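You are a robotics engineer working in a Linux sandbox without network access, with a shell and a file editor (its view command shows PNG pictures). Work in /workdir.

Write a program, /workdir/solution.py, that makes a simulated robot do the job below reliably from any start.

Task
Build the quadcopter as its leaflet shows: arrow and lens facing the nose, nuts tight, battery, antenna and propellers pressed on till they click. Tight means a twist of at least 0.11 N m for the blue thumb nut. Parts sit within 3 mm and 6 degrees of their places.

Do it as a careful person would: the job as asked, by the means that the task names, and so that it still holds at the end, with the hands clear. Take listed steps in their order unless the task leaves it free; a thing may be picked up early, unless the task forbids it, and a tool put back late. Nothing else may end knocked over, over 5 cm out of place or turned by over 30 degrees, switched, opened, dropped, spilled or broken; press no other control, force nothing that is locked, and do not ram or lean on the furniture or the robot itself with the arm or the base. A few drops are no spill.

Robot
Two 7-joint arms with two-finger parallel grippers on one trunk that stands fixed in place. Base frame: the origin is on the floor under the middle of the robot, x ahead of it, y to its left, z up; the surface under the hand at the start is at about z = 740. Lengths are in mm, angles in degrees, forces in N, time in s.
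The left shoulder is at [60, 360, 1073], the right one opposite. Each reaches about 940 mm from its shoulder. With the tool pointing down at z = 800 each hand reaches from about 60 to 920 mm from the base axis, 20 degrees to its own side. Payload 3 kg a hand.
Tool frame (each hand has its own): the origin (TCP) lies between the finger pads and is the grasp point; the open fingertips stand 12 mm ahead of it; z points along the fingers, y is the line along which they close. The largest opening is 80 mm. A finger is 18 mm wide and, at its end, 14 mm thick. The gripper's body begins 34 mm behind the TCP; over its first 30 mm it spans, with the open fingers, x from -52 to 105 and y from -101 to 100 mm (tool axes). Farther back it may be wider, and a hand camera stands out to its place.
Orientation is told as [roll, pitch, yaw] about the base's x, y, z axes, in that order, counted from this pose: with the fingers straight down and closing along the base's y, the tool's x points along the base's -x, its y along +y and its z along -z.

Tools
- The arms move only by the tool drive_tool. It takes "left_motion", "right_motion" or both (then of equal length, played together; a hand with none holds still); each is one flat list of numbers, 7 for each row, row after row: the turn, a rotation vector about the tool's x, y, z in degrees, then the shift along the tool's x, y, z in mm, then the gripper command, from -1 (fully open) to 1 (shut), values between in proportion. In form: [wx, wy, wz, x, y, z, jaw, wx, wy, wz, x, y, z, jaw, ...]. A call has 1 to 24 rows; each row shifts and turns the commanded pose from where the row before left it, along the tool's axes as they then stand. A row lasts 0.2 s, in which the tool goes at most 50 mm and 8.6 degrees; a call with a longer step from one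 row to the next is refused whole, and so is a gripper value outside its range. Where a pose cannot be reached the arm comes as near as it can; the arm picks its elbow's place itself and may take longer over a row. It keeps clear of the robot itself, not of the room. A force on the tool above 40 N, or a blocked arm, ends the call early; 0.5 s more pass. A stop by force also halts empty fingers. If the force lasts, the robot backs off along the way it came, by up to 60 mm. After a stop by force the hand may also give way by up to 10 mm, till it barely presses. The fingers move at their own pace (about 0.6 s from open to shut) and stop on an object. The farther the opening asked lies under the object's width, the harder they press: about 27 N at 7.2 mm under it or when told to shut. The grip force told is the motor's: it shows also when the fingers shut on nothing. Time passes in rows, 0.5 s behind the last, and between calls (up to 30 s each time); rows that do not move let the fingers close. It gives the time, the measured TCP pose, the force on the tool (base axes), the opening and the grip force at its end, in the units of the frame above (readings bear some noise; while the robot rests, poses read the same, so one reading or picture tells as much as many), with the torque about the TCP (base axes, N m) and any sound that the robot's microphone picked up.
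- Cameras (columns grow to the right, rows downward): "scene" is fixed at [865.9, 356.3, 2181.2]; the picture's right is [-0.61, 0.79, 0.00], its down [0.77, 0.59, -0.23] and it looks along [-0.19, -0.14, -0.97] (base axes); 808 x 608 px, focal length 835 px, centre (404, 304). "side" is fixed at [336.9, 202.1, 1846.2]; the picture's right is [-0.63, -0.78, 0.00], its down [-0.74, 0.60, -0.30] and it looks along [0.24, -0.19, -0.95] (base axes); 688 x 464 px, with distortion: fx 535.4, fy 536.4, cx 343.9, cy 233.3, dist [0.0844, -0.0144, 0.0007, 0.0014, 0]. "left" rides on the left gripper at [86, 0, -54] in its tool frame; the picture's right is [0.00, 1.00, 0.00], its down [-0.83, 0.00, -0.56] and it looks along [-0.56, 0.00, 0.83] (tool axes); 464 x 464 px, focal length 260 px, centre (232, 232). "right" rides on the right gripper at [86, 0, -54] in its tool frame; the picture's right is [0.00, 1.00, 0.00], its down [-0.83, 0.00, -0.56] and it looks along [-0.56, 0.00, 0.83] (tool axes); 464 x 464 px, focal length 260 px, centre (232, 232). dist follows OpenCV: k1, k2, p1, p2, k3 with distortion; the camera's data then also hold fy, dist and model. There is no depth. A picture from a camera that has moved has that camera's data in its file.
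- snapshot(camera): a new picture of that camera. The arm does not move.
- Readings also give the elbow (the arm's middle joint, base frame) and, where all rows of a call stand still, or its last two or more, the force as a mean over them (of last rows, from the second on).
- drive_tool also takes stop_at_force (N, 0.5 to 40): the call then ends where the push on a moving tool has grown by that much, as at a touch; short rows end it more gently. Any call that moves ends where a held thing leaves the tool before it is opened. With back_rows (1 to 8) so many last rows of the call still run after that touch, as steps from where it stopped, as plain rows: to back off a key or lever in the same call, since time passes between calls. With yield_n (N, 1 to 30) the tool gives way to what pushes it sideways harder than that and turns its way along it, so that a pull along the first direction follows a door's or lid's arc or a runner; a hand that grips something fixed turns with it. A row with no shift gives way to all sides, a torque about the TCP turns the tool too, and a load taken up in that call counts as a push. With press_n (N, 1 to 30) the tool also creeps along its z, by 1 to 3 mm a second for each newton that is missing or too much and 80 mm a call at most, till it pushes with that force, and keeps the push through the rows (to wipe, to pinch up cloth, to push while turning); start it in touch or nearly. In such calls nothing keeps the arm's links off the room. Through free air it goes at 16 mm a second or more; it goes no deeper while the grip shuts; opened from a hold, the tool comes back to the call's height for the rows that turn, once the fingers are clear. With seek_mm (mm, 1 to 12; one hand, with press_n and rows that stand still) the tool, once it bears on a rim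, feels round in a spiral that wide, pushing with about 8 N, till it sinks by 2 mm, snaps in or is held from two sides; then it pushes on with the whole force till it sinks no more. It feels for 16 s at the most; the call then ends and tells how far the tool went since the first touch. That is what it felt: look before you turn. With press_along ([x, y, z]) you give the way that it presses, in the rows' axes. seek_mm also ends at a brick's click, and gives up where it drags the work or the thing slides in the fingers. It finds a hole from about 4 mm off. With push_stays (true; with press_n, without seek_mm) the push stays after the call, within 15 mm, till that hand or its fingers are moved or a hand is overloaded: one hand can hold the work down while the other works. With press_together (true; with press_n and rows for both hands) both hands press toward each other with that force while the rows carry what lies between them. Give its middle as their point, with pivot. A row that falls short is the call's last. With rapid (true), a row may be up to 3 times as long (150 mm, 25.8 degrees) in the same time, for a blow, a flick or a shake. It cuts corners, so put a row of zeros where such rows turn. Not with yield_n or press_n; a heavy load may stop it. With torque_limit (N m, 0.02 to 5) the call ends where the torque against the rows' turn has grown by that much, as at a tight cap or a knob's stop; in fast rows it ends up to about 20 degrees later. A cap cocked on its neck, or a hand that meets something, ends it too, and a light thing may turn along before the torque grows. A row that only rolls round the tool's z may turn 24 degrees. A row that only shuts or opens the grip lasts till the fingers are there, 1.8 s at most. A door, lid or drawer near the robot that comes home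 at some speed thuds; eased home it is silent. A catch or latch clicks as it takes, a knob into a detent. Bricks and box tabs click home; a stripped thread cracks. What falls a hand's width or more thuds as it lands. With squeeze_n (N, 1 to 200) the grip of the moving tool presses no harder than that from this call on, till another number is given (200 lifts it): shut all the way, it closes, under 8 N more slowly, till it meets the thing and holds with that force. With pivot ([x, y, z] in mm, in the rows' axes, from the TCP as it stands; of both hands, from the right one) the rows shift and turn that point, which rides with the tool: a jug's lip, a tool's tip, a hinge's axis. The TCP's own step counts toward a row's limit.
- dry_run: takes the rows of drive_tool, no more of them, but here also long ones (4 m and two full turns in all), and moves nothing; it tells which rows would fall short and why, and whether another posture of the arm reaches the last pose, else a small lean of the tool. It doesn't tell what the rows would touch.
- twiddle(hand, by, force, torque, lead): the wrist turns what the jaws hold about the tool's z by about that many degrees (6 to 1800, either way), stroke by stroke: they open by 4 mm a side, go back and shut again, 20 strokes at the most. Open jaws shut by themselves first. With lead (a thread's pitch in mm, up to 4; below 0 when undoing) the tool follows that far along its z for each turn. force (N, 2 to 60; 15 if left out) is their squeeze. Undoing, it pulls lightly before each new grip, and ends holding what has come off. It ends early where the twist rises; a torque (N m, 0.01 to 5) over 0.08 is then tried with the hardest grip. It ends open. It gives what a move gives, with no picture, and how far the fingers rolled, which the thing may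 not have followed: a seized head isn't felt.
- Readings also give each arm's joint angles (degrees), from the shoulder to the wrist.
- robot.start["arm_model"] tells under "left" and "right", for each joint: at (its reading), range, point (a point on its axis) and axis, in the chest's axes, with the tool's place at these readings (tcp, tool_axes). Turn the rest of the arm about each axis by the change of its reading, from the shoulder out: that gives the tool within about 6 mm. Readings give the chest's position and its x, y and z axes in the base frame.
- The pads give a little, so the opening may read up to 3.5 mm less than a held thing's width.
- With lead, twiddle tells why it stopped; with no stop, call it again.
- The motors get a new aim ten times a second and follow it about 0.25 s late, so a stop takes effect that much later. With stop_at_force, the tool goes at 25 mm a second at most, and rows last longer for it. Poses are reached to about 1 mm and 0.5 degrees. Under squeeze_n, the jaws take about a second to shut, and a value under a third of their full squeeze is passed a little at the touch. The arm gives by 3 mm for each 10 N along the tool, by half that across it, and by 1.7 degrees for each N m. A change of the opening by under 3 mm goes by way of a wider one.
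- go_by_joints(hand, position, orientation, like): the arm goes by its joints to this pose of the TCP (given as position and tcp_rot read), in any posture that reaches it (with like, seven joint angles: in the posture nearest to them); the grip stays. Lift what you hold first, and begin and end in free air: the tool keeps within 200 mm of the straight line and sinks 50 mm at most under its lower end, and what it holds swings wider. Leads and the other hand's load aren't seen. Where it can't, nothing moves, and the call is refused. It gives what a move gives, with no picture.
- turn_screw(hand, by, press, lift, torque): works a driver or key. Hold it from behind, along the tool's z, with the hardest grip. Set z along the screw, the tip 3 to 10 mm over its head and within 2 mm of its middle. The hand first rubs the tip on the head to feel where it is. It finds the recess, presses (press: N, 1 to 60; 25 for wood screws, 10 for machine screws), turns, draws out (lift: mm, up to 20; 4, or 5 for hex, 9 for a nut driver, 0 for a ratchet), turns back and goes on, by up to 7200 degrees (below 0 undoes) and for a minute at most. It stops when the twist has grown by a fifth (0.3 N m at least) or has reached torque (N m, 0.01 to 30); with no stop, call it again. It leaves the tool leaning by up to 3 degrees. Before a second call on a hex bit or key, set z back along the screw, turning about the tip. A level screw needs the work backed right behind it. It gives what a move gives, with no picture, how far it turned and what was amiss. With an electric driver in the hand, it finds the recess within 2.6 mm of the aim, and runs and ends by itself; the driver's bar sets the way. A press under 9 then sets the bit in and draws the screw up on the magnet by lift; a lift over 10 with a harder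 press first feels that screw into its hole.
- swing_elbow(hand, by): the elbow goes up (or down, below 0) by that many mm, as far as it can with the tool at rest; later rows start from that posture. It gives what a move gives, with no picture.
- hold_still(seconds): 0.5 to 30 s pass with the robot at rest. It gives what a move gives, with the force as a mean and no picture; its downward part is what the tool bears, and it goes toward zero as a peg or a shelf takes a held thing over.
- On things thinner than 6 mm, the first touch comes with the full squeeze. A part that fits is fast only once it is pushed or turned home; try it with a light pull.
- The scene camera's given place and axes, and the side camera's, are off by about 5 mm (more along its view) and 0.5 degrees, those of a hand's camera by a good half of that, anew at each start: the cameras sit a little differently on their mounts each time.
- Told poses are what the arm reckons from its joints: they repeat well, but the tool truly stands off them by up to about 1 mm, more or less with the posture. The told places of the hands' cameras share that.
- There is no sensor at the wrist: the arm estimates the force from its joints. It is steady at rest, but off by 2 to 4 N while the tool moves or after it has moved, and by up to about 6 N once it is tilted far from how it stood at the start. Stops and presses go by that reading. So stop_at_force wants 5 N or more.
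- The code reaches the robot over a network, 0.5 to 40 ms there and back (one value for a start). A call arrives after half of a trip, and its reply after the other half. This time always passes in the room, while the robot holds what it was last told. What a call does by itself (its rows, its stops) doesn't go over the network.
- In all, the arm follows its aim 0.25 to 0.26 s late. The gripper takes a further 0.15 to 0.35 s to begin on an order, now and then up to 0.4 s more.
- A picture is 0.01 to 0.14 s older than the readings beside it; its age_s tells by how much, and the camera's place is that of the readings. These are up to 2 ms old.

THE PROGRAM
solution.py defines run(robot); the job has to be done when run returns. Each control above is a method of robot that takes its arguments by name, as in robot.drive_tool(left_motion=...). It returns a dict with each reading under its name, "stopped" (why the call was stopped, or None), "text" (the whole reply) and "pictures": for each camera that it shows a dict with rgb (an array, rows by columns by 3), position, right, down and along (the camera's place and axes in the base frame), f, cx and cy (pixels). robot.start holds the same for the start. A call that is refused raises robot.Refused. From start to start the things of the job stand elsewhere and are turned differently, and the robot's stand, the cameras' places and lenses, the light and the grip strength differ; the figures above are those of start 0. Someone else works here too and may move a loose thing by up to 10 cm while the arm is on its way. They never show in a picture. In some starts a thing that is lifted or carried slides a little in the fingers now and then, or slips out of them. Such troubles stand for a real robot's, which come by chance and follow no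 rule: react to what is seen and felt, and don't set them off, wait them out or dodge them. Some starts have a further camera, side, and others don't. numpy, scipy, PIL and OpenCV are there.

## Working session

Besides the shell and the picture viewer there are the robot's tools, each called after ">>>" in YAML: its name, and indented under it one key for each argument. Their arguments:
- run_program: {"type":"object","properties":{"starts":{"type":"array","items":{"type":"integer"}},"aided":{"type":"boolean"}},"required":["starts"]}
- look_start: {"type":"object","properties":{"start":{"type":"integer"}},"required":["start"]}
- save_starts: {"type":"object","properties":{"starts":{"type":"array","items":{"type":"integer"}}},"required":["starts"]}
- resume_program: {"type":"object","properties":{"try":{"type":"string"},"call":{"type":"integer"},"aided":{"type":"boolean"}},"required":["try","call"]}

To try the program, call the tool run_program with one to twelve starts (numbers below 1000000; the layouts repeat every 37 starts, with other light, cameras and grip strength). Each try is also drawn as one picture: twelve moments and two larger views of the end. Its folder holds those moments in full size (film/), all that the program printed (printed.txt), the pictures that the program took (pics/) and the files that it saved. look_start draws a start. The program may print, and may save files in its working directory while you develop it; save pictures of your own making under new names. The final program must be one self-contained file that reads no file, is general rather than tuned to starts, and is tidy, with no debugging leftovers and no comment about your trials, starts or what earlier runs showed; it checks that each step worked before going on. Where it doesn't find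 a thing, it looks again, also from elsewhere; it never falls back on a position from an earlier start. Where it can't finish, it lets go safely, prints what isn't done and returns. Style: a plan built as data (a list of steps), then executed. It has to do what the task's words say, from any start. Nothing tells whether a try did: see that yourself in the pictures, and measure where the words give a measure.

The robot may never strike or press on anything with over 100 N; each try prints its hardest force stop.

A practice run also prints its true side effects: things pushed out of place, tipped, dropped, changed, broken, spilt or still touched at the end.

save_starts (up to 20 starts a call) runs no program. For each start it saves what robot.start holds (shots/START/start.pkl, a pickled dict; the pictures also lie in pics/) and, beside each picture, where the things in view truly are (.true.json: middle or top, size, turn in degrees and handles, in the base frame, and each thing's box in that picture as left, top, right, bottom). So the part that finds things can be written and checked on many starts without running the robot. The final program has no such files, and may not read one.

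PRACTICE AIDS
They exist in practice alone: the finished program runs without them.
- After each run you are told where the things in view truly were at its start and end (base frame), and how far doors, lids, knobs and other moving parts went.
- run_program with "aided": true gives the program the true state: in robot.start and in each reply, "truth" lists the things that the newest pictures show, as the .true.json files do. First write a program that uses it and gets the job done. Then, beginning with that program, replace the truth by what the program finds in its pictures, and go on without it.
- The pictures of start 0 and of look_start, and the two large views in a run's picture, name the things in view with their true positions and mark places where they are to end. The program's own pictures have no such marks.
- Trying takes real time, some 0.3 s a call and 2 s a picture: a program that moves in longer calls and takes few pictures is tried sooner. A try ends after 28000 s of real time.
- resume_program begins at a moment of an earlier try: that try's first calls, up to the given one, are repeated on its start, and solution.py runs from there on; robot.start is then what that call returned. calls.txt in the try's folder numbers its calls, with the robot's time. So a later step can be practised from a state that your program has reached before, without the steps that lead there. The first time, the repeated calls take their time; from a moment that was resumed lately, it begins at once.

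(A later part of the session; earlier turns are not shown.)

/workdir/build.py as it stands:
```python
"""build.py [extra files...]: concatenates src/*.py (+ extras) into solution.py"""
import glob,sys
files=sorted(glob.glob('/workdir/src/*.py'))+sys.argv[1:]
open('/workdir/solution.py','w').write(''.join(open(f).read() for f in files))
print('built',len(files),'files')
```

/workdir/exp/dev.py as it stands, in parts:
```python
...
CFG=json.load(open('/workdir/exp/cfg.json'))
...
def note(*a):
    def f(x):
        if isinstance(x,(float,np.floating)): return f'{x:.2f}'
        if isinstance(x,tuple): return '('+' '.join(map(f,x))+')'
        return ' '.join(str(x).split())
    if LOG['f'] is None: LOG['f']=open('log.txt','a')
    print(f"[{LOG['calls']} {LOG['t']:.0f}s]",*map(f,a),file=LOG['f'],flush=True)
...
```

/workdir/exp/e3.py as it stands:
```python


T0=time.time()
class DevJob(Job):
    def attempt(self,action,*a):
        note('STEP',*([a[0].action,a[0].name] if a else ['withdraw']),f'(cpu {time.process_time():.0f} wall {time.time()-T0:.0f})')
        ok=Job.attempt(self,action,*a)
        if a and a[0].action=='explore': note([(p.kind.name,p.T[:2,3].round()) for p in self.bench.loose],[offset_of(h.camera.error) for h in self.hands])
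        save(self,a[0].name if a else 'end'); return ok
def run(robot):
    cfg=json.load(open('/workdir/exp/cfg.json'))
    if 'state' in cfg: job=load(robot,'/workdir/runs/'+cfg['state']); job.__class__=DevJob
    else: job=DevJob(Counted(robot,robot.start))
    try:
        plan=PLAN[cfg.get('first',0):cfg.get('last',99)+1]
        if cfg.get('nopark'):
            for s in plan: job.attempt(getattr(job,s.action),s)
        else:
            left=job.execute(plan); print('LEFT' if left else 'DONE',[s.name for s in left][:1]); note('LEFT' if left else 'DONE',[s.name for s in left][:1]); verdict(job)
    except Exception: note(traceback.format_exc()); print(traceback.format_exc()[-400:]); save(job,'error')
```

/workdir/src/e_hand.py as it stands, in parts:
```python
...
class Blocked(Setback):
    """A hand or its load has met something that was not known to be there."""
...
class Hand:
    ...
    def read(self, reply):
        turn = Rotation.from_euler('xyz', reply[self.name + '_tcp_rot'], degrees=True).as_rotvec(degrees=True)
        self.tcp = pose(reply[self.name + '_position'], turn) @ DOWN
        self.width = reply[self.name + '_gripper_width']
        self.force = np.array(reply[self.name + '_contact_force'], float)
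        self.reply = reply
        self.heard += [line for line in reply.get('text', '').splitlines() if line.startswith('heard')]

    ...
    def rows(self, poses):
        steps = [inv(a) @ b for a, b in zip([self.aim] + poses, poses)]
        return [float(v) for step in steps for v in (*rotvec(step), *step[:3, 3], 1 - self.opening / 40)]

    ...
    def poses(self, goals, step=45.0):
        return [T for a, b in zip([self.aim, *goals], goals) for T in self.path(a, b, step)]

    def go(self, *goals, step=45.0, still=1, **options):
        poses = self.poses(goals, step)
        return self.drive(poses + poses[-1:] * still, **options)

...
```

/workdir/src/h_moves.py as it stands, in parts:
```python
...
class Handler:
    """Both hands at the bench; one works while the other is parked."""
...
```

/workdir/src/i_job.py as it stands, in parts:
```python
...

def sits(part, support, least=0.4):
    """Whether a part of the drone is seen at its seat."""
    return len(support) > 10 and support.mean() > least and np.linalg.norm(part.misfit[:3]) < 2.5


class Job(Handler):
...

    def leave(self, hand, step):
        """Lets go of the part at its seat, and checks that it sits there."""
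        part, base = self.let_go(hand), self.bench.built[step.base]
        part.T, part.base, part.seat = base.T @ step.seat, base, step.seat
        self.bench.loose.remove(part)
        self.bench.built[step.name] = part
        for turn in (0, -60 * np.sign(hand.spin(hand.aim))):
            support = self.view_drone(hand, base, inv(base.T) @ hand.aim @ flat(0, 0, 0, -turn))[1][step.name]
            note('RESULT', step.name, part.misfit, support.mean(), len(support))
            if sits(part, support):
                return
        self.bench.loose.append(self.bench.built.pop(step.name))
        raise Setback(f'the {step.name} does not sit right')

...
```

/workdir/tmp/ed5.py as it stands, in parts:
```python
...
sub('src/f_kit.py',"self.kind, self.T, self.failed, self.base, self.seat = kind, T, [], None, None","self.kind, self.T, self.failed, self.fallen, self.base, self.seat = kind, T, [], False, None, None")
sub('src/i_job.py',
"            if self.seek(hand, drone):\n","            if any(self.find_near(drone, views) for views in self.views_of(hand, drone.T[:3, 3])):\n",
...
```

```bash
cd /workdir && cat src/a_geometry.py src/d_search.py; cat tmp/t18.py; cat tmp/t40.py
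```

```text
import collections
import copy
import functools
import itertools

import cv2
import numpy as np
from numpy.linalg import inv
from scipy.spatial import ConvexHull, cKDTree
from scipy.spatial.transform import Rotation


# ---------------------------------------------------------------- poses (4 x 4 matrices, mm and degrees)

def pose(p=(0, 0, 0), rot=(0, 0, 0)):
    """The pose with position p and rotation vector rot."""
    T = np.eye(4)
    T[:3, :3] = Rotation.from_rotvec(np.array(rot, float), degrees=True).as_matrix()
    T[:3, 3] = p
    return T


def flat(x, y, z, yaw=0.0):
    return pose((x, y, z), (0, 0, yaw))


def apply(T, points):
    return np.asarray(points, float) @ T[:3, :3].T + T[:3, 3]


def shifted(T, by):
    out = T.copy()
    out[:3, 3] += by
    return out


def rotvec(T):
    return Rotation.from_matrix(T[:3, :3]).as_rotvec(degrees=True)


def yaw_of(T):
    return np.degrees(np.arctan2(T[1, 0] - T[0, 1], T[0, 0] + T[1, 1]))


def tilt_of(T):
    return np.degrees(np.arccos(np.clip(T[2, 2], -1, 1)))


def wrap(angle, period=360.0):
    return (angle + period / 2) % period - period / 2


def unit(v):
    return v / np.maximum(np.linalg.norm(v, axis=-1, keepdims=True), 1e-9)


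def adjoint(T):
    """The matrix that takes a small shift and turn of pose T from its own axes into the outer ones."""
    out = np.kron(np.eye(2), T[:3, :3])
    out[:3, 3:] = np.radians(np.cross(T[:3, 3], T[:3, :3].T).T)
    return out


# ---------------------------------------------------------------- shapes made of convex solids

def circle(r, x=0.0, y=0.0, n=20):
    a = (np.arange(n) + 0.5) * 2 * np.pi / n
    return np.c_[np.cos(a), np.sin(a)] * r * (1 + 3.3 / n ** 2) + (x, y)


def rect(lx, ly, r=0.0, x=0.0, y=0.0):
    """Outline of a rectangle whose corners are rounded with radius r."""
    arc = np.linspace(0, np.pi / 2, 5 if r else 1)
    corners = [np.c_[np.cos(arc + k * np.pi / 2), np.sin(arc + k * np.pi / 2)] * r + (sx * (lx / 2 - r), sy * (ly / 2 - r))
               for k, (sx, sy) in enumerate(((1, 1), (-1, 1), (-1, -1), (1, -1)))]
    return np.vstack(corners) + (x, y)


def turned(outline, angle):
    return outline @ flat(0, 0, 0, angle)[:2, :2].T


def solid(colour, *levels):
    """The convex hull of outlines at given heights: solid(colour, (outline, z), (outline, z), ...)."""
    return np.vstack([np.c_[outline, np.full(len(outline), z)] for outline, z in levels]), colour


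def prism(colour, outline, z0, z1):
    return solid(colour, (outline, z0), (outline, z1))


def decal(colour, outline, z):
    return prism(colour, outline, z - 0.05, z + 0.03)


def lathe(colour, profile, x=0.0, y=0.0, n=20):
    return solid(colour, *[(circle(r, x, y, n), z) for r, z in profile])


def walls(colour, lx, ly, r, inner_x, inner_y, z0, z1, x=0.0):
    """Four walls round a rectangular pocket."""
    outer = rect(lx, ly, r, x)
    inner = rect(inner_x, inner_y, 0, x)
    n = len(outer) // 4
    ring = np.vstack([outer, outer])
    return [prism(colour, np.vstack([ring[k * n + n // 2:k * n + n + n // 2 + 1], inner[[k, (k + 1) % 4]]]), z0, z1)
            for k in range(4)]


class Shape:
    """Coloured convex solids, with points along their edges, that rays can be cast at."""

    def __init__(self, solids):
        self.corners = [points for points, _ in solids]
        self.colours = np.array([colour for _, colour in solids], float)
        self.planes, samples = [], []
        for index, points in enumerate(self.corners):
            hull = ConvexHull(points)
            self.planes.append(np.unique(hull.equations.round(5), axis=0))
            normals = hull.equations[:, :3]
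            for face, side in zip(*np.nonzero(hull.neighbors > np.arange(len(normals))[:, None])):
                other = hull.neighbors[face, side]
                a, b = points[np.delete(hull.simplices[face], side)]
                length = np.linalg.norm(b - a)
                if normals[face] @ normals[other] < 0.9999 and length > 0.2:
                    n = int(np.ceil(length))
                    rest = np.r_[(b - a) / length, normals[face], normals[other], length / n, index]
                    samples.append(np.c_[a + np.outer((np.arange(n) + 0.5) / n, b - a), np.tile(rest, (n, 1))])
        self.points, self.tangents, self.left, self.right, lengths, owners = np.split(
            np.vstack(samples), [3, 6, 9, 12, 13], axis=1)
        self.lengths, self.owners = lengths[:, 0], owners[:, 0].astype(int)
        self.centres = np.array([(c.min(0) + c.max(0)) / 2 for c in self.corners])
        self.radii = np.array([np.linalg.norm(c - m, axis=1).max() for c, m in zip(self.corners, self.centres)])
        self.low, self.high = self.points.min(0), self.points.max(0)

    def cast(self, origin, rays):
        """For each unit ray: the distance to the first solid, its index (-1 for none) and the normal there."""
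        depth = np.full(len(rays), np.inf)
        which = np.full(len(rays), -1)
        normal = np.zeros((len(rays), 3))
        offsets = self.centres - origin
        near = (offsets ** 2).sum(1)[:, None] - (offsets @ rays.T) ** 2 < self.radii[:, None] ** 2
        for index in np.flatnonzero(near.any(1)):
            chosen = np.flatnonzero(near[index])
            planes = self.planes[index]
            slope = rays[chosen] @ planes[:, :3].T
            t = -(planes[:, :3] @ origin + planes[:, 3]) / np.where(slope == 0, 1e-12, slope)
            entries = np.where(slope < 0, t, -np.inf)
            entry = entries.max(1)
            hit = (entry > 0) & (entry < np.where(slope >= 0, t, np.inf).min(1)) & (entry < depth[chosen])
            chosen = chosen[hit]
            depth[chosen], which[chosen], normal[chosen] = entry[hit], index, planes[entries[hit].argmax(1), :3]
        return depth, which, normal


# ---------------------------------------------------------------- searching the table by colour

TINTS = {  # as a camera without colour cast sees them: colour, spread by shade, spread by glare, noise
    'blue mat': (MAT, 0.18, 3, 2.6), 'green mat': ((102, 130, 122), 0.18, 3, 2.6),
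    'dark': ((62, 64, 68), 0.3, 22, 5), 'white': ((195, 200, 206), 0.2, 10, 7),
    'red': ((185, 58, 52), 0.2, 25, 9), 'orange': ((211, 120, 61), 0.15, 18, 9), 'yellow': ((190, 165, 80), 0.2, 15, 10),
    'green': ((62, 118, 88), 0.15, 18, 7), 'mint': ((132, 172, 143), 0.15, 12, 6), 'blue': ((62, 105, 175), 0.22, 18, 12),
    'blue in glare': ((130, 190, 245), 0.12, 12, 9)}
TINT_OF = {BLACK: 'dark', CARBON: 'dark', CELL: 'dark', SILVER: 'white', WHITE: 'white', RED: 'red', ORANGE: 'orange',
           YELLOW: 'yellow', GOLD: 'yellow', GREEN: 'green', MINT: 'mint', BLUE: 'blue'}


def grid(xs, ys, z=0.0):
    return np.stack(np.broadcast_arrays(xs[:, None], ys[None, :], z), -1)


def balance(views):
    """Sets the gains of the views' camera so that the mat before the robot has its own colour."""
    points = grid(np.arange(330.0, 650, 8), np.arange(-250.0, 250, 8), TABLE).reshape(-1, 3)
    colours = np.vstack([view.colours(view.project(points))[view.clear(points) > 0.5] for view in views])
    views[0].camera.gains = np.array(MAT) / np.median(colours, 0)


def tints(view):
    """For each tint, how likely each pixel of the view has it; 'ground' is either mat."""
    if view.tints is None:
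        image = view.smooth * view.camera.gains + 1
        chroma = np.log(image[..., ::2] / image[..., 1:2])
        level = image[..., 1]
        ground = sum(np.linalg.norm(chroma - np.log(np.array(c[::2]) / c[1]), axis=2) < 0.045
                     for c, *_ in (TINTS['blue mat'], TINTS['green mat'])) * (level > 45) * view.mask
        usual = np.median(level[ground > 0]) if ground.sum() > 500 else MAT[1]
        ground = (ground * (np.abs(np.log(level / usual)) < 0.45)).astype(np.float32)
        local = (cv2.blur(level * ground, (91, 91)) + 0.03 * usual) / (cv2.blur(ground, (91, 91)) + 0.03)
        image *= (MAT[1] / local)[..., None]
        likely = {}
        for name, (colour, shade, glare, noise) in TINTS.items():
            root = np.linalg.inv(np.linalg.cholesky(np.outer(colour, colour) * shade ** 2 + glare ** 2 + noise ** 2 * np.eye(3)))
            likely[name] = np.exp(-0.5 * (((image - colour) @ root.T) ** 2).sum(2)) * np.linalg.det(root)
        total = sum(likely.values()) + 2e-6
        likely['ground'] = likely.pop('blue mat') + likely.pop('green mat')
        likely['blue'] += likely.pop('blue in glare')
        view.tints = {name: (value / total).astype(np.float32) for name, value in likely.items()}
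    return view.tints


def from_above(shape, cell, margin=0.0):
    """A grid over the shape, with the height of its top (nan beside it) and the solid that is there."""
    xs, ys = (np.arange(np.floor((shape.low[k] - margin) / cell), (shape.high[k] + margin) / cell + 1) * cell for k in (0, 1))
    points, eye = grid(xs, ys), np.array([0, 0, 1e5])
    rays = unit(points.reshape(-1, 3) - eye)
    depth, which, _ = map(np.concatenate, zip(*[shape.cast(eye, some) for some in np.array_split(rays, len(rays) // 4000 + 1)]))
    points[..., 2] = np.where(which >= 0, eye[2] + depth * rays[:, 2], np.nan).reshape(points.shape[:2])
    return points, which.reshape(points.shape[:2])


def pattern(shape):
    """What a shape looks like from above: for each tint some points of its top, and a ring of ground round it."""
    points, which = from_above(shape, 1.0, 10)
    names = np.array([TINT_OF.get(tuple(colour), '') for colour in shape.colours] + [''])[which]
    outside = cv2.distanceTransform((which < 0).astype(np.uint8), cv2.DIST_L2, 5)
    groups = {name: points[cv2.distanceTransform((names == name).astype(np.uint8), cv2.DIST_L2, 5) > 1.9]
              for name in sorted(set(TINT_OF.values()))}
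    groups['ground'] = np.nan_to_num(points[np.abs(outside - 6) < 0.6])
    random = np.random.default_rng(0)
    return {name: random.permutation(group)[:int(2 * len(group) ** 0.45)] for name, group in groups.items() if len(group) > 8}


class Mosaic:
    """The tints of several views laid over a patch of the table, at any height."""
    CELL, RIM = 2.5, 64

    def __init__(self, views, low, high):
        self.views, self.layers = views, {}
        self.xs, self.ys = (np.arange(low[k] - self.RIM * self.CELL, high[k] + self.RIM * self.CELL, self.CELL) for k in (0, 1))

    def layer(self, name, z):
        level = 6 * round(z / 6)
        if level not in self.layers:
            points = grid(self.xs, self.ys, TABLE + level)
            sums, weight = dict.fromkeys(tints(self.views[0]), 0.003), 0.01
            for view in self.views:
                pixels = view.project(points).astype(np.float32)
                share = cv2.remap(view.mask, pixels, None, cv2.INTER_LINEAR)
                share *= 1e11 / ((points - view.eye) ** 2).sum(2) ** 2
                weight = weight + share
                for tint, likely in tints(view).items():
                    sums[tint] = sums[tint] + share * cv2.remap(likely, pixels, None, cv2.INTER_LINEAR)
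            self.layers[level] = {tint: total / weight for tint, total in sums.items()}
        return self.layers[level][name]

    def candidates(self, groups, period, count):
        """The poses on the table at which a pattern agrees best with the tints, and how well, from 0 to 1."""
        span = max(np.linalg.norm(points[:, :2], axis=1).max() for points in groups.values())
        yaws = np.linspace(0, period, int(np.radians(period) * max(span / 5, 4)) + 1, endpoint=False)
        rim, size = self.RIM, (len(self.xs) - 2 * self.RIM, len(self.ys) - 2 * self.RIM)
        best, best_yaw = np.full(size, -9, np.float32), np.zeros(size)
        weights = np.array([len(points) for points in groups.values()]) ** 0.5
        ring = (self.layer('ground', 0) + 1 - self.layer(max(groups.keys() - {'ground'}, key=lambda n: len(groups[n])), 6)) / 2
        for yaw in yaws:
            score = np.zeros(size, np.float32)
            for weight, (name, points) in zip(weights / weights.sum(), groups.items()):
                total = np.zeros(size, np.float32)
                for (i, j), z in zip(np.rint(turned(points[:, :2], yaw) / self.CELL).astype(int) + rim, points[:, 2]):
                    total += (ring if name == 'ground' else self.layer(name, z))[i:i + size[0], j:j + size[1]]
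                score += np.float32(weight) * np.log(total / len(points) + 0.03)
            best_yaw[score > best] = yaw
            best = np.maximum(best, score)
        peaks = np.argwhere(best >= cv2.dilate(best, np.ones((7, 7), np.uint8)))
        peaks = peaks[np.argsort(-best[tuple(peaks.T)])[:count]]
        return [(flat(self.xs[i + rim], self.ys[j + rim], TABLE, best_yaw[i, j]), float(np.exp(best[i, j]))) for i, j in peaks]


# ---------------------------------------------------------------- how high things stand on the table

def stereo(a, b):
    """Points on all but the bare mats, from two views of which b lies to the right of a."""
    across = unit(b.eye - a.eye)
    along = unit(a.T[:3, 2] - across * (a.T[:3, 2] @ across))
    pixels = grid(np.arange(float(a.size[1])), np.arange(-96.0, a.size[0]))[..., 1::-1]
    rays = np.dstack([(pixels - a.centre) / a.focal, np.ones(pixels.shape[:2])]) @ np.array([across, np.cross(along, across), along])
    images = [sample(view.image, view.project(view.eye + 100 * rays)) for view in (a, b)]
    matcher = cv2.StereoSGBM_create(16, 80, 5, P1=300, P2=2400, disp12MaxDiff=1, uniquenessRatio=8, speckleWindowSize=40,
                                    speckleRange=1, mode=cv2.STEREO_SGBM_MODE_HH)
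    shift = matcher.compute(*[np.clip(image * 110 / image.mean(), 0, 255).astype(np.uint8) for image in images]) / 16
    grey = cv2.GaussianBlur(images[0].mean(2), (0, 0), 1)
    sure = (shift > 16) & (cv2.blur(np.abs(np.gradient(grey, axis=1)), (3, 3)) > 0.012 * grey.mean())
    points = a.eye + rays[sure] * (a.focal[0] * np.linalg.norm(b.eye - a.eye) / shift[sure])[:, None]
    return points[(a.clear(points) * b.clear(points) > 0.5) & (sample(tints(a)['ground'], a.project(points)) < 0.5)]


class Relief:
    """A map of heights over the table."""
    CELL, LOW, SIZE = 2.5, np.array([100.0, -850.0]), (440, 680)
    WAYS_OUT = np.c_[np.vstack([circle(r, n=8) for r in (3, 6, 10, 16, 28)]), np.zeros(40)]

    def __init__(self, heights=None):
        self.heights = np.zeros(self.SIZE, np.float32) if heights is None else heights.astype(np.float32)

    def cells(self, points):
        return tuple(np.clip(np.rint((points[..., :2] - self.LOW) / self.CELL).astype(int), 0, np.array(self.SIZE) - 1).T)

    def add(self, points):
        np.maximum.at(self.heights, self.cells(points), points[:, 2] - TABLE)
        return self

    def grown(self, by):
        return Relief(cv2.dilate(self.heights, disc(by)))

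    def distances(self):
        """How far each cell is from the nearest that is not bare."""
        return Relief(cv2.distanceTransform((self.heights == 0).astype(np.uint8), cv2.DIST_L2, 5) * self.CELL)

    def at(self, points):
        return self.heights[self.cells(points)].T

    def depth(self, points):
        """How far each point would have to go, up or sideways, to come clear."""
        depth = np.maximum(self.at(points) + TABLE - points[..., 2], 0)
        aside = points[depth > 0][:, None] + self.WAYS_OUT
        ways = np.linalg.norm(self.WAYS_OUT, axis=1) + np.maximum(self.at(aside) + TABLE - aside[..., 2], 0)
        depth[depth > 0] = np.minimum(depth[depth > 0], ways.min(1))
        return depth


def disc(radius):
    return cv2.getStructuringElement(cv2.MORPH_ELLIPSE, (2 * int(round(radius / Relief.CELL)) + 1,) * 2)


def furniture(pairs, parts):
    """The relief of all that stands on the table but the parts, whose relief is given."""
    views = [view for pair in pairs for view in pair]
    points = np.vstack([stereo(*pair) for pair in pairs])
    near_parts = parts.grown(14)
    points = points[(points[:, 2] > TABLE + 14) & ((near_parts.at(points) == 0) | (points[:, 2] > TABLE + near_parts.at(points) + 25))]
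    bare = [cv2.erode(tints(view)['ground'], np.ones((5, 5), np.uint8)) * view.mask for view in views]
    points = points[sum(sample(image, view.project(points)) for image, view in zip(bare, views)) < 0.9]
    tall = Relief().add(points[cKDTree(points).query(points, 12)[0][:, -1] < 9]).heights
    tall = cv2.morphologyEx(tall, cv2.MORPH_CLOSE, disc(14))
    floor = grid(*[Relief.LOW[k] + Relief.CELL * np.arange(Relief.SIZE[k]) for k in (0, 1)], TABLE)
    free = sum(sample(tints(view)['ground'] * view.mask, view.project(floor)) for view in views) > 0.9
    covered = cv2.morphologyEx((~free & (parts.grown(5).heights == 0)).astype(np.uint8), cv2.MORPH_OPEN, disc(12))
    count, blobs = cv2.connectedComponents((tall > 0).astype(np.uint8))
    based = np.bincount(blobs.ravel(), cv2.dilate(covered, disc(30)).ravel(), count) > 0.3 * np.bincount(blobs.ravel())
    heights = np.maximum(tall * based[blobs], 20 * covered)
    tents = cv2.morphologyEx(cv2.morphologyEx(covered, cv2.MORPH_CLOSE, disc(18)), cv2.MORPH_OPEN, np.ones((52, 52), np.uint8))
    slope = np.zeros(Relief.SIZE[1])
    for row in np.flatnonzero(floor[:, 0, 0] > 450):
        slope = np.minimum(slope + 1.8 * Relief.CELL, 290) * tents[row]
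        heights[row] = np.maximum(heights[row], slope)
    heights[np.flatnonzero(cv2.erode(1 - covered, disc(12)).sum(1) > 60)[-1] + 7:] = 320
    return Relief(heights)
exec(open('tmp/lib.py').read())
import sys,types,os
START=pickle.load(open('tmp/worlds/1.pkl','rb'))[2]
def world(s):
    if os.path.exists(f'tmp/worlds/{s}.pkl'): F,L,_=pickle.load(open(f'tmp/worlds/{s}.pkl','rb'))
    else: F,L=pickle.load(open(f'tmp/world{s}.pkl','rb')); L=[(k,False,T) for k,T in L]
    job=Job(types.SimpleNamespace(start=START)); job.bench.furniture=Relief(F); job.bench.loose=[Part(KINDS[k].toppled[0] if t else KINDS[k],T) for k,t,T in L]
    return job
class Dry(Job):
    "plays the plan without a robot"
    def take(s,part,g):
        h=g.hand; G=part.T@g.on_part; part.T=part.T@g.swing; h.held,h.in_hand,h.grip_width=part,inv(G)@part.T,g.width; h.tcp=G
        h.grip_outline=types.SimpleNamespace(refer_to=lambda T:0)
        d=s.bench.room(part).depth([G,backed(G,40),backed(G,100)],g.opening).max()
        if g.cost>12.5 or d>0: print('    take',part.kind.name,part.T[:2,3].round(),h.name,'cost %.1f depth %.1f stretch %d'%(g.cost,d,h.stretch(G)),'lean %d skew %d open %d'%(tilt_of(G@DOWN),yaw_of(g.swing),g.opening),g.swing[:2,3].round(),round(h.spin(G)))
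    def push(s,part,p):
        print('    push',part.kind.name,part.T[:2,3].round(),'cost %.0f lean %d open %d'%(p.cost,tilt_of(p.start@DOWN),p.opening),p.way.round(),offset_of(inv(part.T)@p.ends[0]).round()); part.T=p.ends[0]
    def set_down(s,h,T):
        G=T@inv(h.in_hand); d=s.bench.room(h.held).depth([G],h.grip_width+9).max(); s.moves+=1
        if d>0 or not h.reaches(G) or tilt_of(G@DOWN)>40: print('    down',h.held.kind.name,T[:2,3].round(),'depth %.1f'%d,h.reaches(G),'lean %d'%tilt_of(G@DOWN),G[:3,2])
        h.held.T=T; h.held=None
    def put(s,step):
        kind, base = KINDS[step.kind], s.bench.built[step.base]; part=s.loose_part(kind, base.T @ step.seat)
        if part.kind is not kind: s.stand_up(s.fetch(part)[0])
        s.make_room(part, base.T @ step.seat); h,i=s.fetch(part,[base.T @ step.seat @ t for t in kind.twins])
        part.T=base.T@step.seat@kind.twins[i]; d=s.bench.room(part).depth([part.T@inv(h.in_hand)],h.grip_width+9).max()
        if d>0.5: print('    put',step.name,'depth %.1f'%d)
        h.held=None; s.bench.loose.remove(part); s.bench.built[step.name]=part
for s in sys.argv[1:]:
    job=world(s); job.__class__=Dry; job.moves=0; t=time.time(); print(s,len(job.bench.loose))
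    for step in PLAN:
        try:
            if step.action=='lay_out': job.lay_out(step)
            elif step.base: job.put(step)
        except Setback as e: print('    SETBACK',step.name,e); break
    print('    site',job.site[:2,3],'moves',job.moves,'cpu %.0f'%(time.time()-t),flush=True)
exec(open('/workdir/tmp/t31.py').read())
import time
job=mkjob('038_start16',74); LOUD=1
p=min([p for p in job.bench.loose if p.kind.name=='red arm'],key=lambda p:np.linalg.norm(p.T[:2,3]-(300,0)))
V=list(recviews('038_start16',86,94).values())[:3]
t=time.time(); s,T=tumbled(p.kind,Mosaic(V,np.array([380,-30])-125,np.array([380,-30])+125),job.bench.parts(p)); print(time.time()-t,s,offset_of(T))
show([overlay(v,[(p.kind.shape,T)],(v.project(T[None,:3,3])[0],230),3) for v in V],3)
p.T=T
for g in job.grasps(p,T)[:5]: print(g.cost,offset_of(g.on_part@DOWN),tilt_of(T@g.on_part@DOWN))
job.bench.loose=[p]; p.T=flat(500,-100,0)@raised(pose(rot=(90,0,0)),755); t=time.time()
for g in job.grasps(p,p.T)[:5]: print(round(g.cost,1),g.hand.name,offset_of(g.on_part@DOWN),tilt_of(p.T@g.on_part@DOWN),g.width,offset_of(most_upright(p.kind,g.on_part)))
print(time.time()-t)
for k in KINDS.values():
  for r in ((90,0,0),(0,90,0),(180,0,0),(20,0,0),(0,15,0)):
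    T=pose(rot=r); T=flat(500,-100,740,30)@raised(T,-apply(T,k.shape.points)[:,2].min()); q=Part(k,T); job.bench.loose=[q]; t=time.time(); g=job.grasps(q,T)
    print(k.name,r,*((round(g[0].cost),'lean',round(tilt_of(T@g[0].on_part@DOWN)),'w',round(g[0].width),'-> tilt',round(tilt_of(most_upright(k,g[0].on_part)))) if g else ()),'%.0fs'%(time.time()-t),end=' | ')
  print()
```

```bash
cd /workdir && cat src/b_parts.py src/c_vision.py
```

```text
# ---------------------------------------------------------------- the kit: x points to the nose, z up from a part's foot

TABLE = 740.0
MAT, HOLE, BLACK, CARBON, CHIP, CELL = (105, 128, 152), (10, 11, 13), (22, 22, 23), (52, 50, 50), (62, 60, 60), (68, 68, 70)
STEEL, SILVER, WHITE, GOLD, YELLOW = (135, 133, 126), (185, 186, 190), (225, 222, 214), (160, 125, 42), (205, 158, 45)
RED, ORANGE, GREEN, MINT, BLUE = (175, 32, 30), (225, 105, 35), (42, 115, 66), (145, 182, 135), (32, 75, 155)
LABEL, BOTH = (72, 72, 74), (1, -1)
STUD, POCKET, POST, ARM, MOTOR = 44.0, 71.2, -71.1, 75.0, 45.0


def frame_solids():
    out = [prism(CARBON, rect(168.2, 46, 10, 2), 0.6, 3.7)]
    for angle in (45, 135, 225, 315):
        out.append(prism(CARBON, turned(np.vstack([circle(11, 46, n=24), circle(11, 20)]), angle), 0.6, 3.7))
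        out += [lathe(STEEL, [(2.3, 3.7), (2.3, 9.7), (1.35, 11.7)], *turned(np.array([r, 0]), angle), n=12) for r in (22, 46)]
    for s in BOTH:
        out += [lathe((90, 89, 85), [(2.5, 3.7), (2.5, 33.7)], s * STUD, n=12),
                lathe(STEEL, [(2.5, 33.7), (2.5, 49.8), (1.4, 51.8)], s * STUD, n=12)]
    return out + walls(ORANGE, 28.5, 28.5, 2.5, 22.6, 22.6, 3.7, 12.1, POCKET) + [
        lathe((35, 35, 35), [(7.45, 3.7), (7.45, 11.8)], POST), lathe(GOLD, [(3, 11.8), (3, 18.2), (1.3, 20.3)], POST, n=12)]


def arm_solids(colour):
    def beam(*stations):
        return prism(CARBON, np.array([(x, s * w) for x, w in stations for s in BOTH]), 4.2, 12)
    return [beam((-61, 8), (-24.5, 8), (-6, 7)), beam((-6, 7), (MOTOR, 8.9)),
            lathe(CARBON, [(14.9, 4.2), (14.9, 12)], MOTOR, n=24), prism((35, 35, 36), rect(43.5, 23.8, 6, 35.5), 0, 3.8),
            lathe((35, 35, 36), [(14, 12), (14, 16.6)], MOTOR, n=24),
            lathe(colour, [(14, 16.6), (14, 29.8), (11.8, 32)], MOTOR, n=28),
            lathe(STEEL, [(2.5, 32), (2.5, 39), (1.35, 41)], MOTOR, n=12), decal(WHITE, rect(6.1, 8.1, 0, -13), 13.6),
            *[decal(HOLE, circle(2.8, r - ARM), 12) for r in (22, 46)],
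            *[decal((95, 50, 35), turned(circle(1.9, 9.4, n=10), a) + (MOTOR, 0), 32) for a in range(0, 360, 60)]]


def board_solids():
    out = []
    for outline in (rect(106.6, 24.8, 8.3), rect(58.8, 52.8, 7.4)):
        out += [prism(GREEN, outline, 6.4, 8), prism((85, 87, 90), outline, 0, 6.4)]
    for s in BOTH:
        out += [decal(HOLE, circle(2.9, s * STUD), 8), decal(CHIP, rect(7.3, 12.3, 0, s * 26), 8.35)]
        out += [decal(CHIP, rect(5.3, 4.8, 0, x, s * 22.5), 8.35) for x in range(-20, 21, 8)]
        out += [lathe(STEEL, [(1.6, 8), (1.6, 15), (0.75, 17)], s * 12, k * 12, 10) for k in BOTH]
    return out


def controller_solids():
    return [prism(BLUE, rect(34.3, 34.3, 4), 2.5, 8), prism((22, 35, 65), rect(34, 34, 4), 0, 2.5),
            *[decal(HOLE, circle(1.95, a * 12, b * 12), 8) for a in BOTH for b in BOTH],
            decal(CHIP, rect(9.2, 9.2, 0, -8), 8.3), *[decal(CHIP, rect(5.2, 3.2, 0, -1, s * 12), 8.3) for s in BOTH],
            decal(WHITE, rect(7, 5.2, 0, 2.45), 8), decal(WHITE, np.array([(5.9, 7.1), (5.9, -7.1), (15.6, 0)]), 8)]


def camera_solids():
    lens, _ = lathe(BLACK, [(6.85, 10.8), (6.85, 17.2), (5.85, 18.2)])
    return [prism(WHITE, rect(21.7, 21.7, 2), 0, 27.2), (lens[:, [2, 0, 1]] + (0, 0, 18), BLACK)]


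def canopy_solids():
    return [prism(MINT, rect(108, 26, 9), 0, 14.9), prism(MINT, rect(73.6, 44, 7.7), 0, 14.9),
            *walls(MINT, 65, 37, 3, 59, 31, 14.9, 19.9), *[decal(HOLE, circle(2.85, s * STUD), 14.9) for s in BOTH],
            *[decal((190, 145, 50), rect(3, 12, 0, s * 8), 14.9) for s in BOTH]]


def nut_solids():
    return [lathe(BLUE, [(9.15, 2.6), (9.15, 11.7)], n=24), lathe(BLUE, [(6, 0), (6, 2.6)]), decal(HOLE, circle(2.6), 11.7)]


def battery_solids():
    return [prism(CELL, rect(58, 30, 2.2), 0, 25), decal(LABEL, rect(36, 17), 25),
            *[prism(YELLOW, rect(5.2, 30.2, 0, s * 23), 8.5, 25.1) for s in BOTH]]


def antenna_solids():
    return [lathe(GOLD, [(6.3, 0), (6.3, 12)]), lathe(BLACK, [(5.9, 12), (5.9, 23.7), (2.5, 26.4)]),
            lathe(BLACK, [(2.5, 26.4), (2.5, 43.7)], n=12), lathe(RED, [(6.2, 43.7), (7.85, 45.3), (7.85, 54.5), (4.9, 57.5)])]


def propeller_solids(colour, twist):
    stations = (6.5, 18, 29, 41, 51, 57, 59.5)
    stripes = (43.2, 46.7, 49.9, 53.4)

    def section(x):
        width = np.interp(x, stations, (4.1, 6.5, 8.05, 7.2, 5.4, 3.1, 1.5))
        rise = np.interp(x, stations, (2.4, 2.9, 2.5, 1.7, 1.15, 0.7, 0.5))
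        return [(x, s * width, 5.2 + twist * s * rise + t) for s in BOTH for t in (-0.5, 0.5)]
    out = [lathe(colour, [(7.9, 0), (7.9, 9.2)]), decal(HOLE, circle(2.5), 9.2)]
    cuts = sorted(stations + stripes)
    for a, b in zip(cuts, cuts[1:]):
        shade = WHITE if np.searchsorted(stripes, (a + b) / 2) % 2 else colour
        out += [(np.array(section(a) + section(b)) * (s, s, 1), shade) for s in BOTH]
    return out


def finger_solids():
    """The finger on the tool's +y side, with its face at y = 0, drawn a little fat."""
    def block(colour, *levels):
        return solid(colour, *[(rect(lx, y1 - y0, 0, 0, (y0 + y1) / 2), z) for lx, y0, y1, z in levels])
    return [block((24, 24, 24), (18, -1, 9, -6), (18, -1, 9, 9), (11, -1, 9, 13)),
            block((120, 122, 122), (18, 8, 15, -6), (18, 8, 15, 9), (11, 8, 15, 13)),
            block((120, 122, 122), (19, 7, 16, -5), (21, 14, 26, -22)), block((120, 122, 122), (22, 8, 26, -20), (22, 8, 26, -38))]


# ---------------------------------------------------------------- pictures and the fitting of shapes to them

def told_pose(picture):
    T = np.eye(4)
    T[:3] = np.array([picture[k] for k in ('right', 'down', 'along', 'position')], float).T
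    return pose(T[:3, 3], rotvec(T))


class Camera:
    """A hand's camera: its nominal pose on the tool, the error of that, and the gains that undo its colour cast."""

    def __init__(self, nominal):
        self.nominal, self.error, self.gains = nominal, np.eye(4), np.ones(3)


class View:
    """A picture taken with the tool at tcp; `hidden` lists the (shape, pose) of what hides things in it."""

    def __init__(self, picture, camera, tcp, hidden=()):
        self.camera, self.tcp, self.hidden = camera, tcp, list(hidden)
        self.focal = np.array([picture['f'], picture.get('fy', picture['f'])], float)
        self.centre = np.array([picture['cx'], picture['cy']], float) - 0.5
        self.image = np.asarray(picture['rgb'], np.float32)
        self.smooth = cv2.GaussianBlur(self.image, (0, 0), 0.6)
        self.size = np.array(self.image.shape[1::-1])
        self.tints = None

    def mask(self):
        """1 where the picture is not hidden by the hand or what it holds."""
        mask = np.ones(self.size[::-1], np.uint8)
        for shape, T in self.hidden:
            for corners in shape.corners:
                outline = np.clip(self.project(apply(T, corners)), -2000, 2000).round().astype(np.int32)
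                cv2.fillConvexPoly(mask, cv2.convexHull(outline), 0)
        return cv2.erode(mask, np.ones((13, 13), np.uint8), borderValue=0).astype(np.float32)

    def clear(self, points):
        return sample(self.mask, self.project(points))

    @property
    def T(self):
        return self.tcp @ self.camera.nominal @ self.camera.error

    @property
    def eye(self):
        return self.T[:3, 3]

    def project(self, points):
        local = (points - self.eye) @ self.T[:3, :3]
        return local[..., :2] / np.maximum(local[..., 2:], 1e-3) * self.focal + self.centre

    def rays(self, pixels):
        xy = (np.asarray(pixels, float) - self.centre) / self.focal
        return unit(np.concatenate([xy, np.ones_like(xy[..., :1])], -1) @ self.T[:3, :3].T)

    def at_height(self, pixels, z):
        rays = self.rays(pixels)
        return self.eye + rays * (z - self.eye[2]) / np.minimum(rays[..., 2:], -1e-3)

    def contains(self, pixels, margin=2):
        return ((pixels > margin) & (pixels < self.size - 1 - margin)).all(-1)

    def pixel_size(self, point):
        return max((point - self.eye) @ self.T[:3, 2], 20.0) / self.focal[0]

    def colours(self, pixels):
        return sample(self.smooth, pixels)


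def sample(image, pixels):
    """The image's values at fractional pixels, in an array of any shape."""
    maps = np.clip(pixels, -1e4, 1e4).astype(np.float32).reshape(-1, 2)
    count = len(maps)
    maps = np.vstack([maps, np.zeros((1024 - count % 1024, 2), np.float32)]).reshape(-1, 1024, 2)
    values = cv2.remap(image, maps, None, cv2.INTER_LINEAR, borderMode=cv2.BORDER_REPLICATE)
    return values.reshape(-1, *image.shape[2:])[:count].reshape(pixels.shape[:-1] + image.shape[2:])


def trace(things, eye, rays):
    """For the thing that each ray meets first: its distance, its colour without and with glare, and its index."""
    depth = np.full(len(rays), np.inf)
    colour = np.tile(np.array(MAT, float), (len(rays), 2, 1))
    owner = np.full(len(rays), -1)
    for index, (shape, T) in enumerate(things):
        d, which, normal = shape.cast(apply(inv(T), eye), rays @ T[:3, :3])
        hit = d < depth
        depth[hit], owner[hit] = d[hit], index
        own, up = shape.colours[which[hit]], (normal[hit] @ T[2, :3])[:, None]
        colour[hit, 0] = own * (0.66 + 0.34 * up)
        colour[hit, 1] = colour[hit, 0] + (up > 0.9) * np.minimum(own.max(1, keepdims=True), 100)
    return depth, colour, owner


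class Outline:
    """The edge points of a shape at pose T that a view shows, and the colour step expected across each."""

    def __init__(self, shape, T, view, around=(), limit=700):
        self.view = view
        to_eye = unit(apply(inv(T), view.eye) - shape.points)
        left, right = (shape.left * to_eye).sum(1) > 0, (shape.right * to_eye).sum(1) > 0
        crease = (shape.left * shape.right).sum(1) < 0.5
        seen = shape.lengths * np.linalg.norm(np.cross(to_eye, shape.tangents), axis=1)
        seen *= ((left != right) | (left & crease)) & view.contains(view.project(apply(T, shape.points)), 4)
        spacing = max(seen.sum() / (2 * limit), 1.5 * view.pixel_size(T[:3, 3]))
        chosen = np.flatnonzero(np.diff(np.floor(np.r_[0, np.cumsum(seen)] / spacing)))
        offset = apply(T, shape.points[chosen]) - view.eye
        rays, distance = unit(offset), np.linalg.norm(offset, axis=1)
        side = unit(np.cross(rays, shape.tangents[chosen] @ T[:3, :3].T)) * 0.9 / view.focal[0]
        things = [(shape, T), *around, *view.hidden]
        depth, colour, owner = (a.reshape(3, len(rays), *a.shape[1:]) for a in
                                trace(things, view.eye, unit(np.vstack([rays + side, rays - side, rays]))))
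        step = (colour[0] - colour[1]) / (colour[:2].mean((0, 3))[..., None] + 25)
        covered = (depth[2] < distance - 0.4) | ((owner[:2] > 0) & (depth[:2] < distance - 2)).any(0)
        keep = ~covered & (np.linalg.norm(step[:, 0], axis=1) > 0.2)
        self.chosen, self.step = chosen[keep], unit(step[keep])
        self.points = shape.points[self.chosen]
        self.sides = side[keep] @ T[:3, :3]
        self.tangents = shape.tangents[self.chosen]

    def project(self, T):
        """Pixels of the points at pose T, and the unit normals of their edges in the picture."""
        pixels, ahead, aside = (self.view.project(apply(T, self.points + d))
                                for d in (0, 0.1 * self.tangents, 20 * self.sides))
        normals = unit(ahead - pixels)[:, ::-1] * (1, -1)
        return pixels, normals * np.sign(((aside - pixels) * normals).sum(1))[:, None]

    def match(self, T, reach):
        """Seeks each edge within `reach` pixels across it: gives the pixels found, the normals and weights."""
        pixels, normals = self.project(T)
        offsets = np.arange(-reach - 1.5, reach + 1.6, 0.5)
        line = pixels[:, None] + offsets[None, :, None] * normals[:, None]
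        along = (normals[:, ::-1] * (1, -1))[:, None] * 0.8
        colours = sum(self.view.colours(line + k * along) for k in (-1, 0, 1)) / 3
        slope = ((colours[:, 2:] - colours[:, :-2]) @ self.step.transpose(0, 2, 1)).max(2)
        before, here, after = slope[:, :-2], slope[:, 1:-1], slope[:, 2:]
        strength = here / (colours[:, 2:-2].mean(2) + 25)
        rating = np.sqrt(np.clip(strength, 0, 0.4)) * np.exp(-0.5 * (offsets[2:-2] / reach) ** 2)
        best = np.arange(len(pixels)), (rating * (here >= before) * (here > after)).argmax(1)
        before, here, after, strength = before[best], here[best], after[best], strength[best]
        peak = (here >= before) & (here > after)
        shift = offsets[2:-2][best[1]] + 0.25 * peak * (before - after) / np.minimum(before - 2 * here + after, -1e-6)
        return pixels + shift[:, None] * normals, normals, peak * np.clip((strength - 0.04) / 0.12, 0, 1)

    def equations(self, T, found, tolerance):
        """Weighted misses of the matched edges in pixels, and their slopes for steps of the shape and of the camera."""
        pixels, normals, weights = found
        camera = inv(self.view.T) @ T
        local = apply(camera, self.points)
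        miss = ((pixels - self.view.project(apply(T, self.points))) * normals).sum(1)
        slope = normals * self.view.focal / local[:, 2:]
        slope = np.c_[slope, -(slope * local[:, :2]).sum(1) / local[:, 2]]
        own = slope @ camera[:3, :3]
        slopes = np.c_[own, np.radians(np.cross(self.points, own)), -slope, -np.radians(np.cross(local, slope))]
        weights = np.sqrt(weights * min(1 / 8, 80 / max(len(miss), 1))) / (1 + (miss / tolerance) ** 2) / 0.45
        return miss * weights, slopes * weights[:, None]

    def support(self, T):
        """For each edge point, how well the picture shows an edge right there, from 0 to 1."""
        pixels, _, weights = self.match(T, 2)
        return weights * np.exp(-0.5 * (np.linalg.norm(pixels - self.project(T)[0], axis=1) / 0.9) ** 4)

    def learn(self, T):
        """Keeps only the edges that the view shows, and moves their points to where it shows them."""
        keep = self.support(T) > 0.5
        distances = np.linalg.norm(apply(T, self.points) - self.view.eye, axis=1, keepdims=True)
        self.points = apply(inv(T), self.view.eye + self.view.rays(self.match(T, 2)[0]) * distances)[keep]
        self.step, self.sides, self.tangents = self.step[keep], self.sides[keep], self.tangents[keep]
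        return self

    def refer_to(self, T):
        """Goes over to the axes of pose T."""
        self.points, self.sides, self.tangents = apply(inv(T), self.points), self.sides @ T[:3, :3], self.tangents @ T[:3, :3]

    def in_view(self, view):
        other = copy.copy(self)
        other.view = view
        return other


def levelled(T):
    return flat(*T[:2, 3], TABLE, yaw_of(T))


def askew(T):
    """Whether a part at pose T does not stand flat on the table."""
    return tilt_of(T) > 4 or T[2, 3] > TABLE + 2.5


def offset_of(T):
    return np.r_[T[:3, 3], rotvec(T)]


def align(outlines, T, prior, slack, reach):
    """Moves pose T so that the outlines come to lie on the edges that are found within reach of them."""
    stiffness = 1 / np.array(slack, float)
    matches = [outline.match(T, reach) for outline in outlines]
    for tolerance in (reach, reach / 2, reach / 2):
        misses, slopes = zip(*[outline.equations(T, found, tolerance) for outline, found in zip(outlines, matches)])
        A = np.vstack([np.vstack(slopes)[:, :6], np.diag(stiffness)])
        b = np.concatenate([*misses, -offset_of(inv(prior) @ T) * stiffness])
        step = np.linalg.solve(A.T @ A, A.T @ b)
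        T = T @ pose(step[:3], step[3:])
    return T


def fit(shape, T, views, slack, around=(), reaches=(6, 4, 2.5, 1.5), limit=700, prior=None):
    """The pose at which the shape's edges lie on those in the views, and the share of its edges that is found.

    `slack` tells how far it may be from the prior pose, along and about its own axes."""
    prior = T if prior is None else prior
    drawn = None
    for reach in reaches:
        if drawn is None or np.abs(offset_of(inv(drawn) @ T)).max() > 1.5:
            drawn, outlines = T, [Outline(shape, T, view, around, limit) for view in views]
            outlines = [outline for outline in outlines if len(outline.points) > 5]
        if not outlines:
            return T, 0.0
        T = align(outlines, T, prior, slack, reach)
    return T, float(np.concatenate([outline.support(T) for outline in outlines]).mean())


def calibrate(shape, T, views, around=()):
    """Fits the pose of a shape that lies on the table together with the error of the camera's mount."""
    stiffness = 1 / np.array([50, 50, 0.02, 0.15, 0.15, 50, 3.5, 3.5, 3.5, 0.4, 0.4, 0.4])
    camera, prior = views[0].camera, levelled(T)
    seen = [fit(shape, T, [view], (5, 5, 3, 0.5, 0.5, 5), around, (12, 9, 6, 4, 2.5, 1.5)) for view in views]
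    best = max(score for _, score in seen)
    outlines = [(Outline(shape, own, view, around), own) for (own, score), view in zip(seen, views) if score > 0.7 * best]
    matches = [outline.match(own, 1.5) for outline, own in outlines]
    for tolerance in (20, 10, 5, 2, 1, 0.7, 0.7):
        misses, slopes = zip(*[o.equations(T, found, tolerance) for (o, _), found in zip(outlines, matches)])
        A = np.vstack([*slopes, np.diag(stiffness)])
        b = np.concatenate([*misses, -np.r_[offset_of(inv(prior) @ T), offset_of(camera.error)] * stiffness])
        step = np.linalg.solve(A.T @ A, A.T @ b)
        T, camera.error = T @ pose(step[:3], step[3:6]), camera.error @ pose(step[6:9], step[9:])
    return T, float(np.concatenate([outline.support(T) for outline, _ in outlines]).mean())
```

```bash
cd /workdir && grep -h SETBACK runs/0[23]*/log.txt | sed 's/^\[[^]]*\] //' | sed 's/[0-9.]\+/N/g' | sort | uniq -c | sort -rn | head -40; grep -l "does not sit right" runs/*/log.txt; cat tmp/rep.py; (python tmp/t18.py 0 3 4 6 > tmp/o1.txt 2>&1 &) ; python tmp/t18.py 8 9 10 11; sleep 5; cat tmp/o1.txt
```

```text
      9 SETBACK the rear nut does not come tight
      8 SETBACK the frame is not to be seen
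      7 SETBACK the fingers missed the battery
      7 SETBACK no red arm is to be seen
      7 SETBACK no good grasp for the green propeller
      6 SETBACK the canopy is not where it was
      6 SETBACK something lies where the orange propeller was to be laid
      6 SETBACK no orange propeller is to be seen
      6 SETBACK no green propeller is to be seen
      6 SETBACK a finger came down on something beside the battery
      4 SETBACK the silver arm is not where it was
      4 SETBACK the fingers missed the canopy
      3 SETBACK the right hand was stopped on its way: stopped in row N (right hand): the held thing left the tool; the commanded pose is now the measured one
      3 SETBACK the green propeller is out of reach
      3 SETBACK something lies where the battery was to be laid
      3 SETBACK not at its place: rear left arm
      3 SETBACK a finger came down on something beside the silver arm
      2 SETBACK the silver arm did not stay where it was laid
      2 SETBACK the orange propeller is not where it was
      2 SETBACK the left hand fell short of its goal
      2 SETBACK the green propeller is not where it was
      2 SETBACK the flight controller did not stay where it was laid
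      2 SETBACK the drone is not where it was
      2 SETBACK the battery is not where it was
      2 SETBACK a finger came down on something beside the flight controller
      1 SETBACK the silver arm slipped out
      1 SETBACK the left hand was stopped on its way: stopped in row N (left hand): the held thing left the tool; the commanded pose is now the measured one
      1 SETBACK the green propeller did not stay where it was laid
      1 SETBACK the frame is not where it was
      1 SETBACK the fingers missed the orange propeller
      1 SETBACK the canopy did not stay where it was laid
      1 SETBACK the camera is not where it was
      1 SETBACK the antenna did not stay where it was laid
      1 SETBACK something lies where the canopy was to be laid
      1 SETBACK not at its place: power board
      1 SETBACK a finger came down on something beside the red arm
      1 SETBACK a finger came down on something beside the canopy
import sys,glob,re
for d in sorted(glob.glob(f'/workdir/runs/{sys.argv[1]}_start*'),key=lambda d:int(d.split('start')[1])):
    if len(sys.argv)>2 and d.split('start')[1] not in sys.argv[2:]: continue
    print('==',d.split('/')[-1]); step=''; low=0; L=open(d+'/log.txt').read().splitlines()
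    print('   grip',[l.split()[-1] for l in L if '] loaded' in l][:1],'wrings',sum('] loaded' in l for l in L))
    for l in L:
        w=l.split('] ',1)[1] if '] ' in l else l
        if w.startswith('STEP'): step=w[5:].split('(')[0]; low=0
        if w.startswith('lower'): low+=1
        if w.startswith(('SETBACK','DONE','LEFT','Traceback','VERDICT')) or w.startswith('SLID') and max(abs(float(x)) for x in re.findall(r'-?[\d.]+',w))>1.5 or (w.startswith('lower') and low>1): print('  ',l.split(']')[0]+']',step,'|',w[-230:] if w.startswith('Trace') else w[:150])
8 17
    site [410.   0.] moves 4 cpu 7
9 17
    site [450.   0.] moves 6 cpu 15
10 17
    down antenna [ 620. -120.] depth 0.0 True lean 62 [ 0.77  0.45 -0.45]
    push orange propeller [ 627. -333.] cost 13 lean 29 open 0 [-65. -37.   0.] [-55.   9.   0.   0.   0. -34.]
    site [450.  10.] moves 5 cpu 40
11 17
    push flight controller [914. 428.] cost 15 lean 30 open 80 [-35.  35.   0.] [ -4.  28.   0.   0.   0. -35.]
    take camera [ 917. -178.] right cost 44.0 depth 0.0 stretch 706 lean 45 skew 29 open 48 [ 0. -2.] 158
    down camera [640. 120.] depth 0.0 True lean 45 [ 0.55  0.46 -0.7 ]
    site [450.   0.] moves 8 cpu 26
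0 17
    site [490. 110.] moves 4 cpu 7
3 17
    push green propeller [ 812. -271.] cost 12 lean 15 open 80 [-13. -48.   0.] [ 3.  3.  0.  0.  0. 39.]
    site [390.  10.] moves 3 cpu 21
```

```bash
cd /workdir && cat tmp/o1.txt && python - <<'E'
import re
p='src/i_job.py'; s=open(p).read()
s=s.replace('''    def leave(self, hand, step):
        """Lets go of the part at its seat, and checks that it sits there."""''','''    def leave(self, hand, step):
        """Lets go of the part at its seat, and checks that it sits there; one that has been made fast need not show as clearly."""''')
s=s.replace("            if sits(part, support):\n                return\n","            if sits(part, support, 0.4 if step.action == 'lay' else 0.15):\n                return\n")
s=s.replace("def sits(part, support, least=0.4):","def sits(part, support, least):")
open(p,'w').write(s)
E
cat > exp/drop.py <<'E'


# practice only: opens the fingers in the middle of some carries, to try the recovery
_take,_drive=Handler.take,Hand.drive
DROP={'rng':None,'n':0}
def take(self,part,grasp):
    _take(self,part,grasp); h=grasp.hand
    if DROP['rng'] is None: DROP['rng']=np.random.default_rng(int(abs(h.robot.start['left_position'][0]*977))+CFG.get('seed',0))
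    h.drop=DROP['rng'].random()<CFG.get('drop',0) and DROP['n']<CFG.get('most',4) and not part.fallen and part.kind.name!='frame'
def drive(self,poses,**o):
    if self.held and getattr(self,'drop',0) and len(poses)>6 and np.linalg.norm((poses[-1]-self.aim)[:2,3])>60:
        self.drop=False; DROP['n']+=1; k=int(DROP['rng'].integers(2,min(len(poses)-3,14)))
        w=self.grip_width+10; rows=self.rows(poses[:k+3])
        for i in range(k,k+3): rows[7*i+6]=float(1-min(w,80)/40)
        self.read(self.robot.drive_tool(**{self.name+'_motion':rows})); self.aim=self.tcp; self.opening=min(w,80)
        note('SETBACK injected',self.held.kind.name,self.tcp[:3,3],self.heard[-1:]); self.go(self.aim,still=3)
        r=self.robot.snapshot(camera='scene'); t=r.get('truth') or []; t=t['things'] if isinstance(t,dict) else t
        key=self.held.kind.name.replace(' arm',' motor')
        note('SETBACK truth',[(x['centre'],x.get('tilt')) for x in t if key in x['name']])
        raise Blocked('dropped on purpose')
    return _drive(self,poses,**o)
Handler.take,Hand.drive=take,drive
E
echo '{"drop":0.2,"most":4,"cap":1400}' > exp/cfg.json; python build.py exp/dev.py exp/drop.py exp/e3.py; python -c "import solution"; cp -r src tmp/src_2145
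```

```text
0 17
    site [490. 110.] moves 4 cpu 7
3 17
    push green propeller [ 812. -271.] cost 12 lean 15 open 80 [-13. -48.   0.] [ 3.  3.  0.  0.  0. 39.]
    site [390.  10.] moves 3 cpu 21
4 17
    push canopy [859. 404.] cost 21 lean 30 open 80 [-25.  25.   0.] [ 7. -9.  0.  0.  0. -8.]
    take canopy [853. 413.] left cost 13.0 depth 0.0 stretch 698 lean 29 skew 0 open 79 [0. 0.] 120
    push orange propeller [ 846. -487.] cost 37 lean 29 open 0 [-22. -27.   0.] [-18.   1.   0.   0.   0. -20.]
    take orange propeller [ 828. -488.] right cost 18.3 depth 0.4 stretch 699 lean 0 skew 0 open 23 [0. 0.] -49
    push green propeller [ 703. -454.] cost 9 lean 15 open 80 [ 3. 35.  0.] [  7.  21.   0.   0.   0. -40.]
    site [550.  40.] moves 8 cpu 78
built 12 files
```

```bash
cd /workdir && sleep 30; tail -n 5 tmp/o1.txt; pgrep -af t18
```

```text
6 17
    take antenna [ 867. -260.] right cost 20.6 depth 0.0 stretch 692 lean 21 skew 15 open 30 [ 1. -6.] -60
    down antenna [ 560. -220.] depth 0.0 True lean 62 [ 0.77 -0.45 -0.45]
    push green propeller [781. -65.] cost 12 lean 15 open 80 [-61. -43.   0.] [-21.  54.   0.   0.   0. -60.]
    site [450.   0.] moves 9 cpu 47
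```

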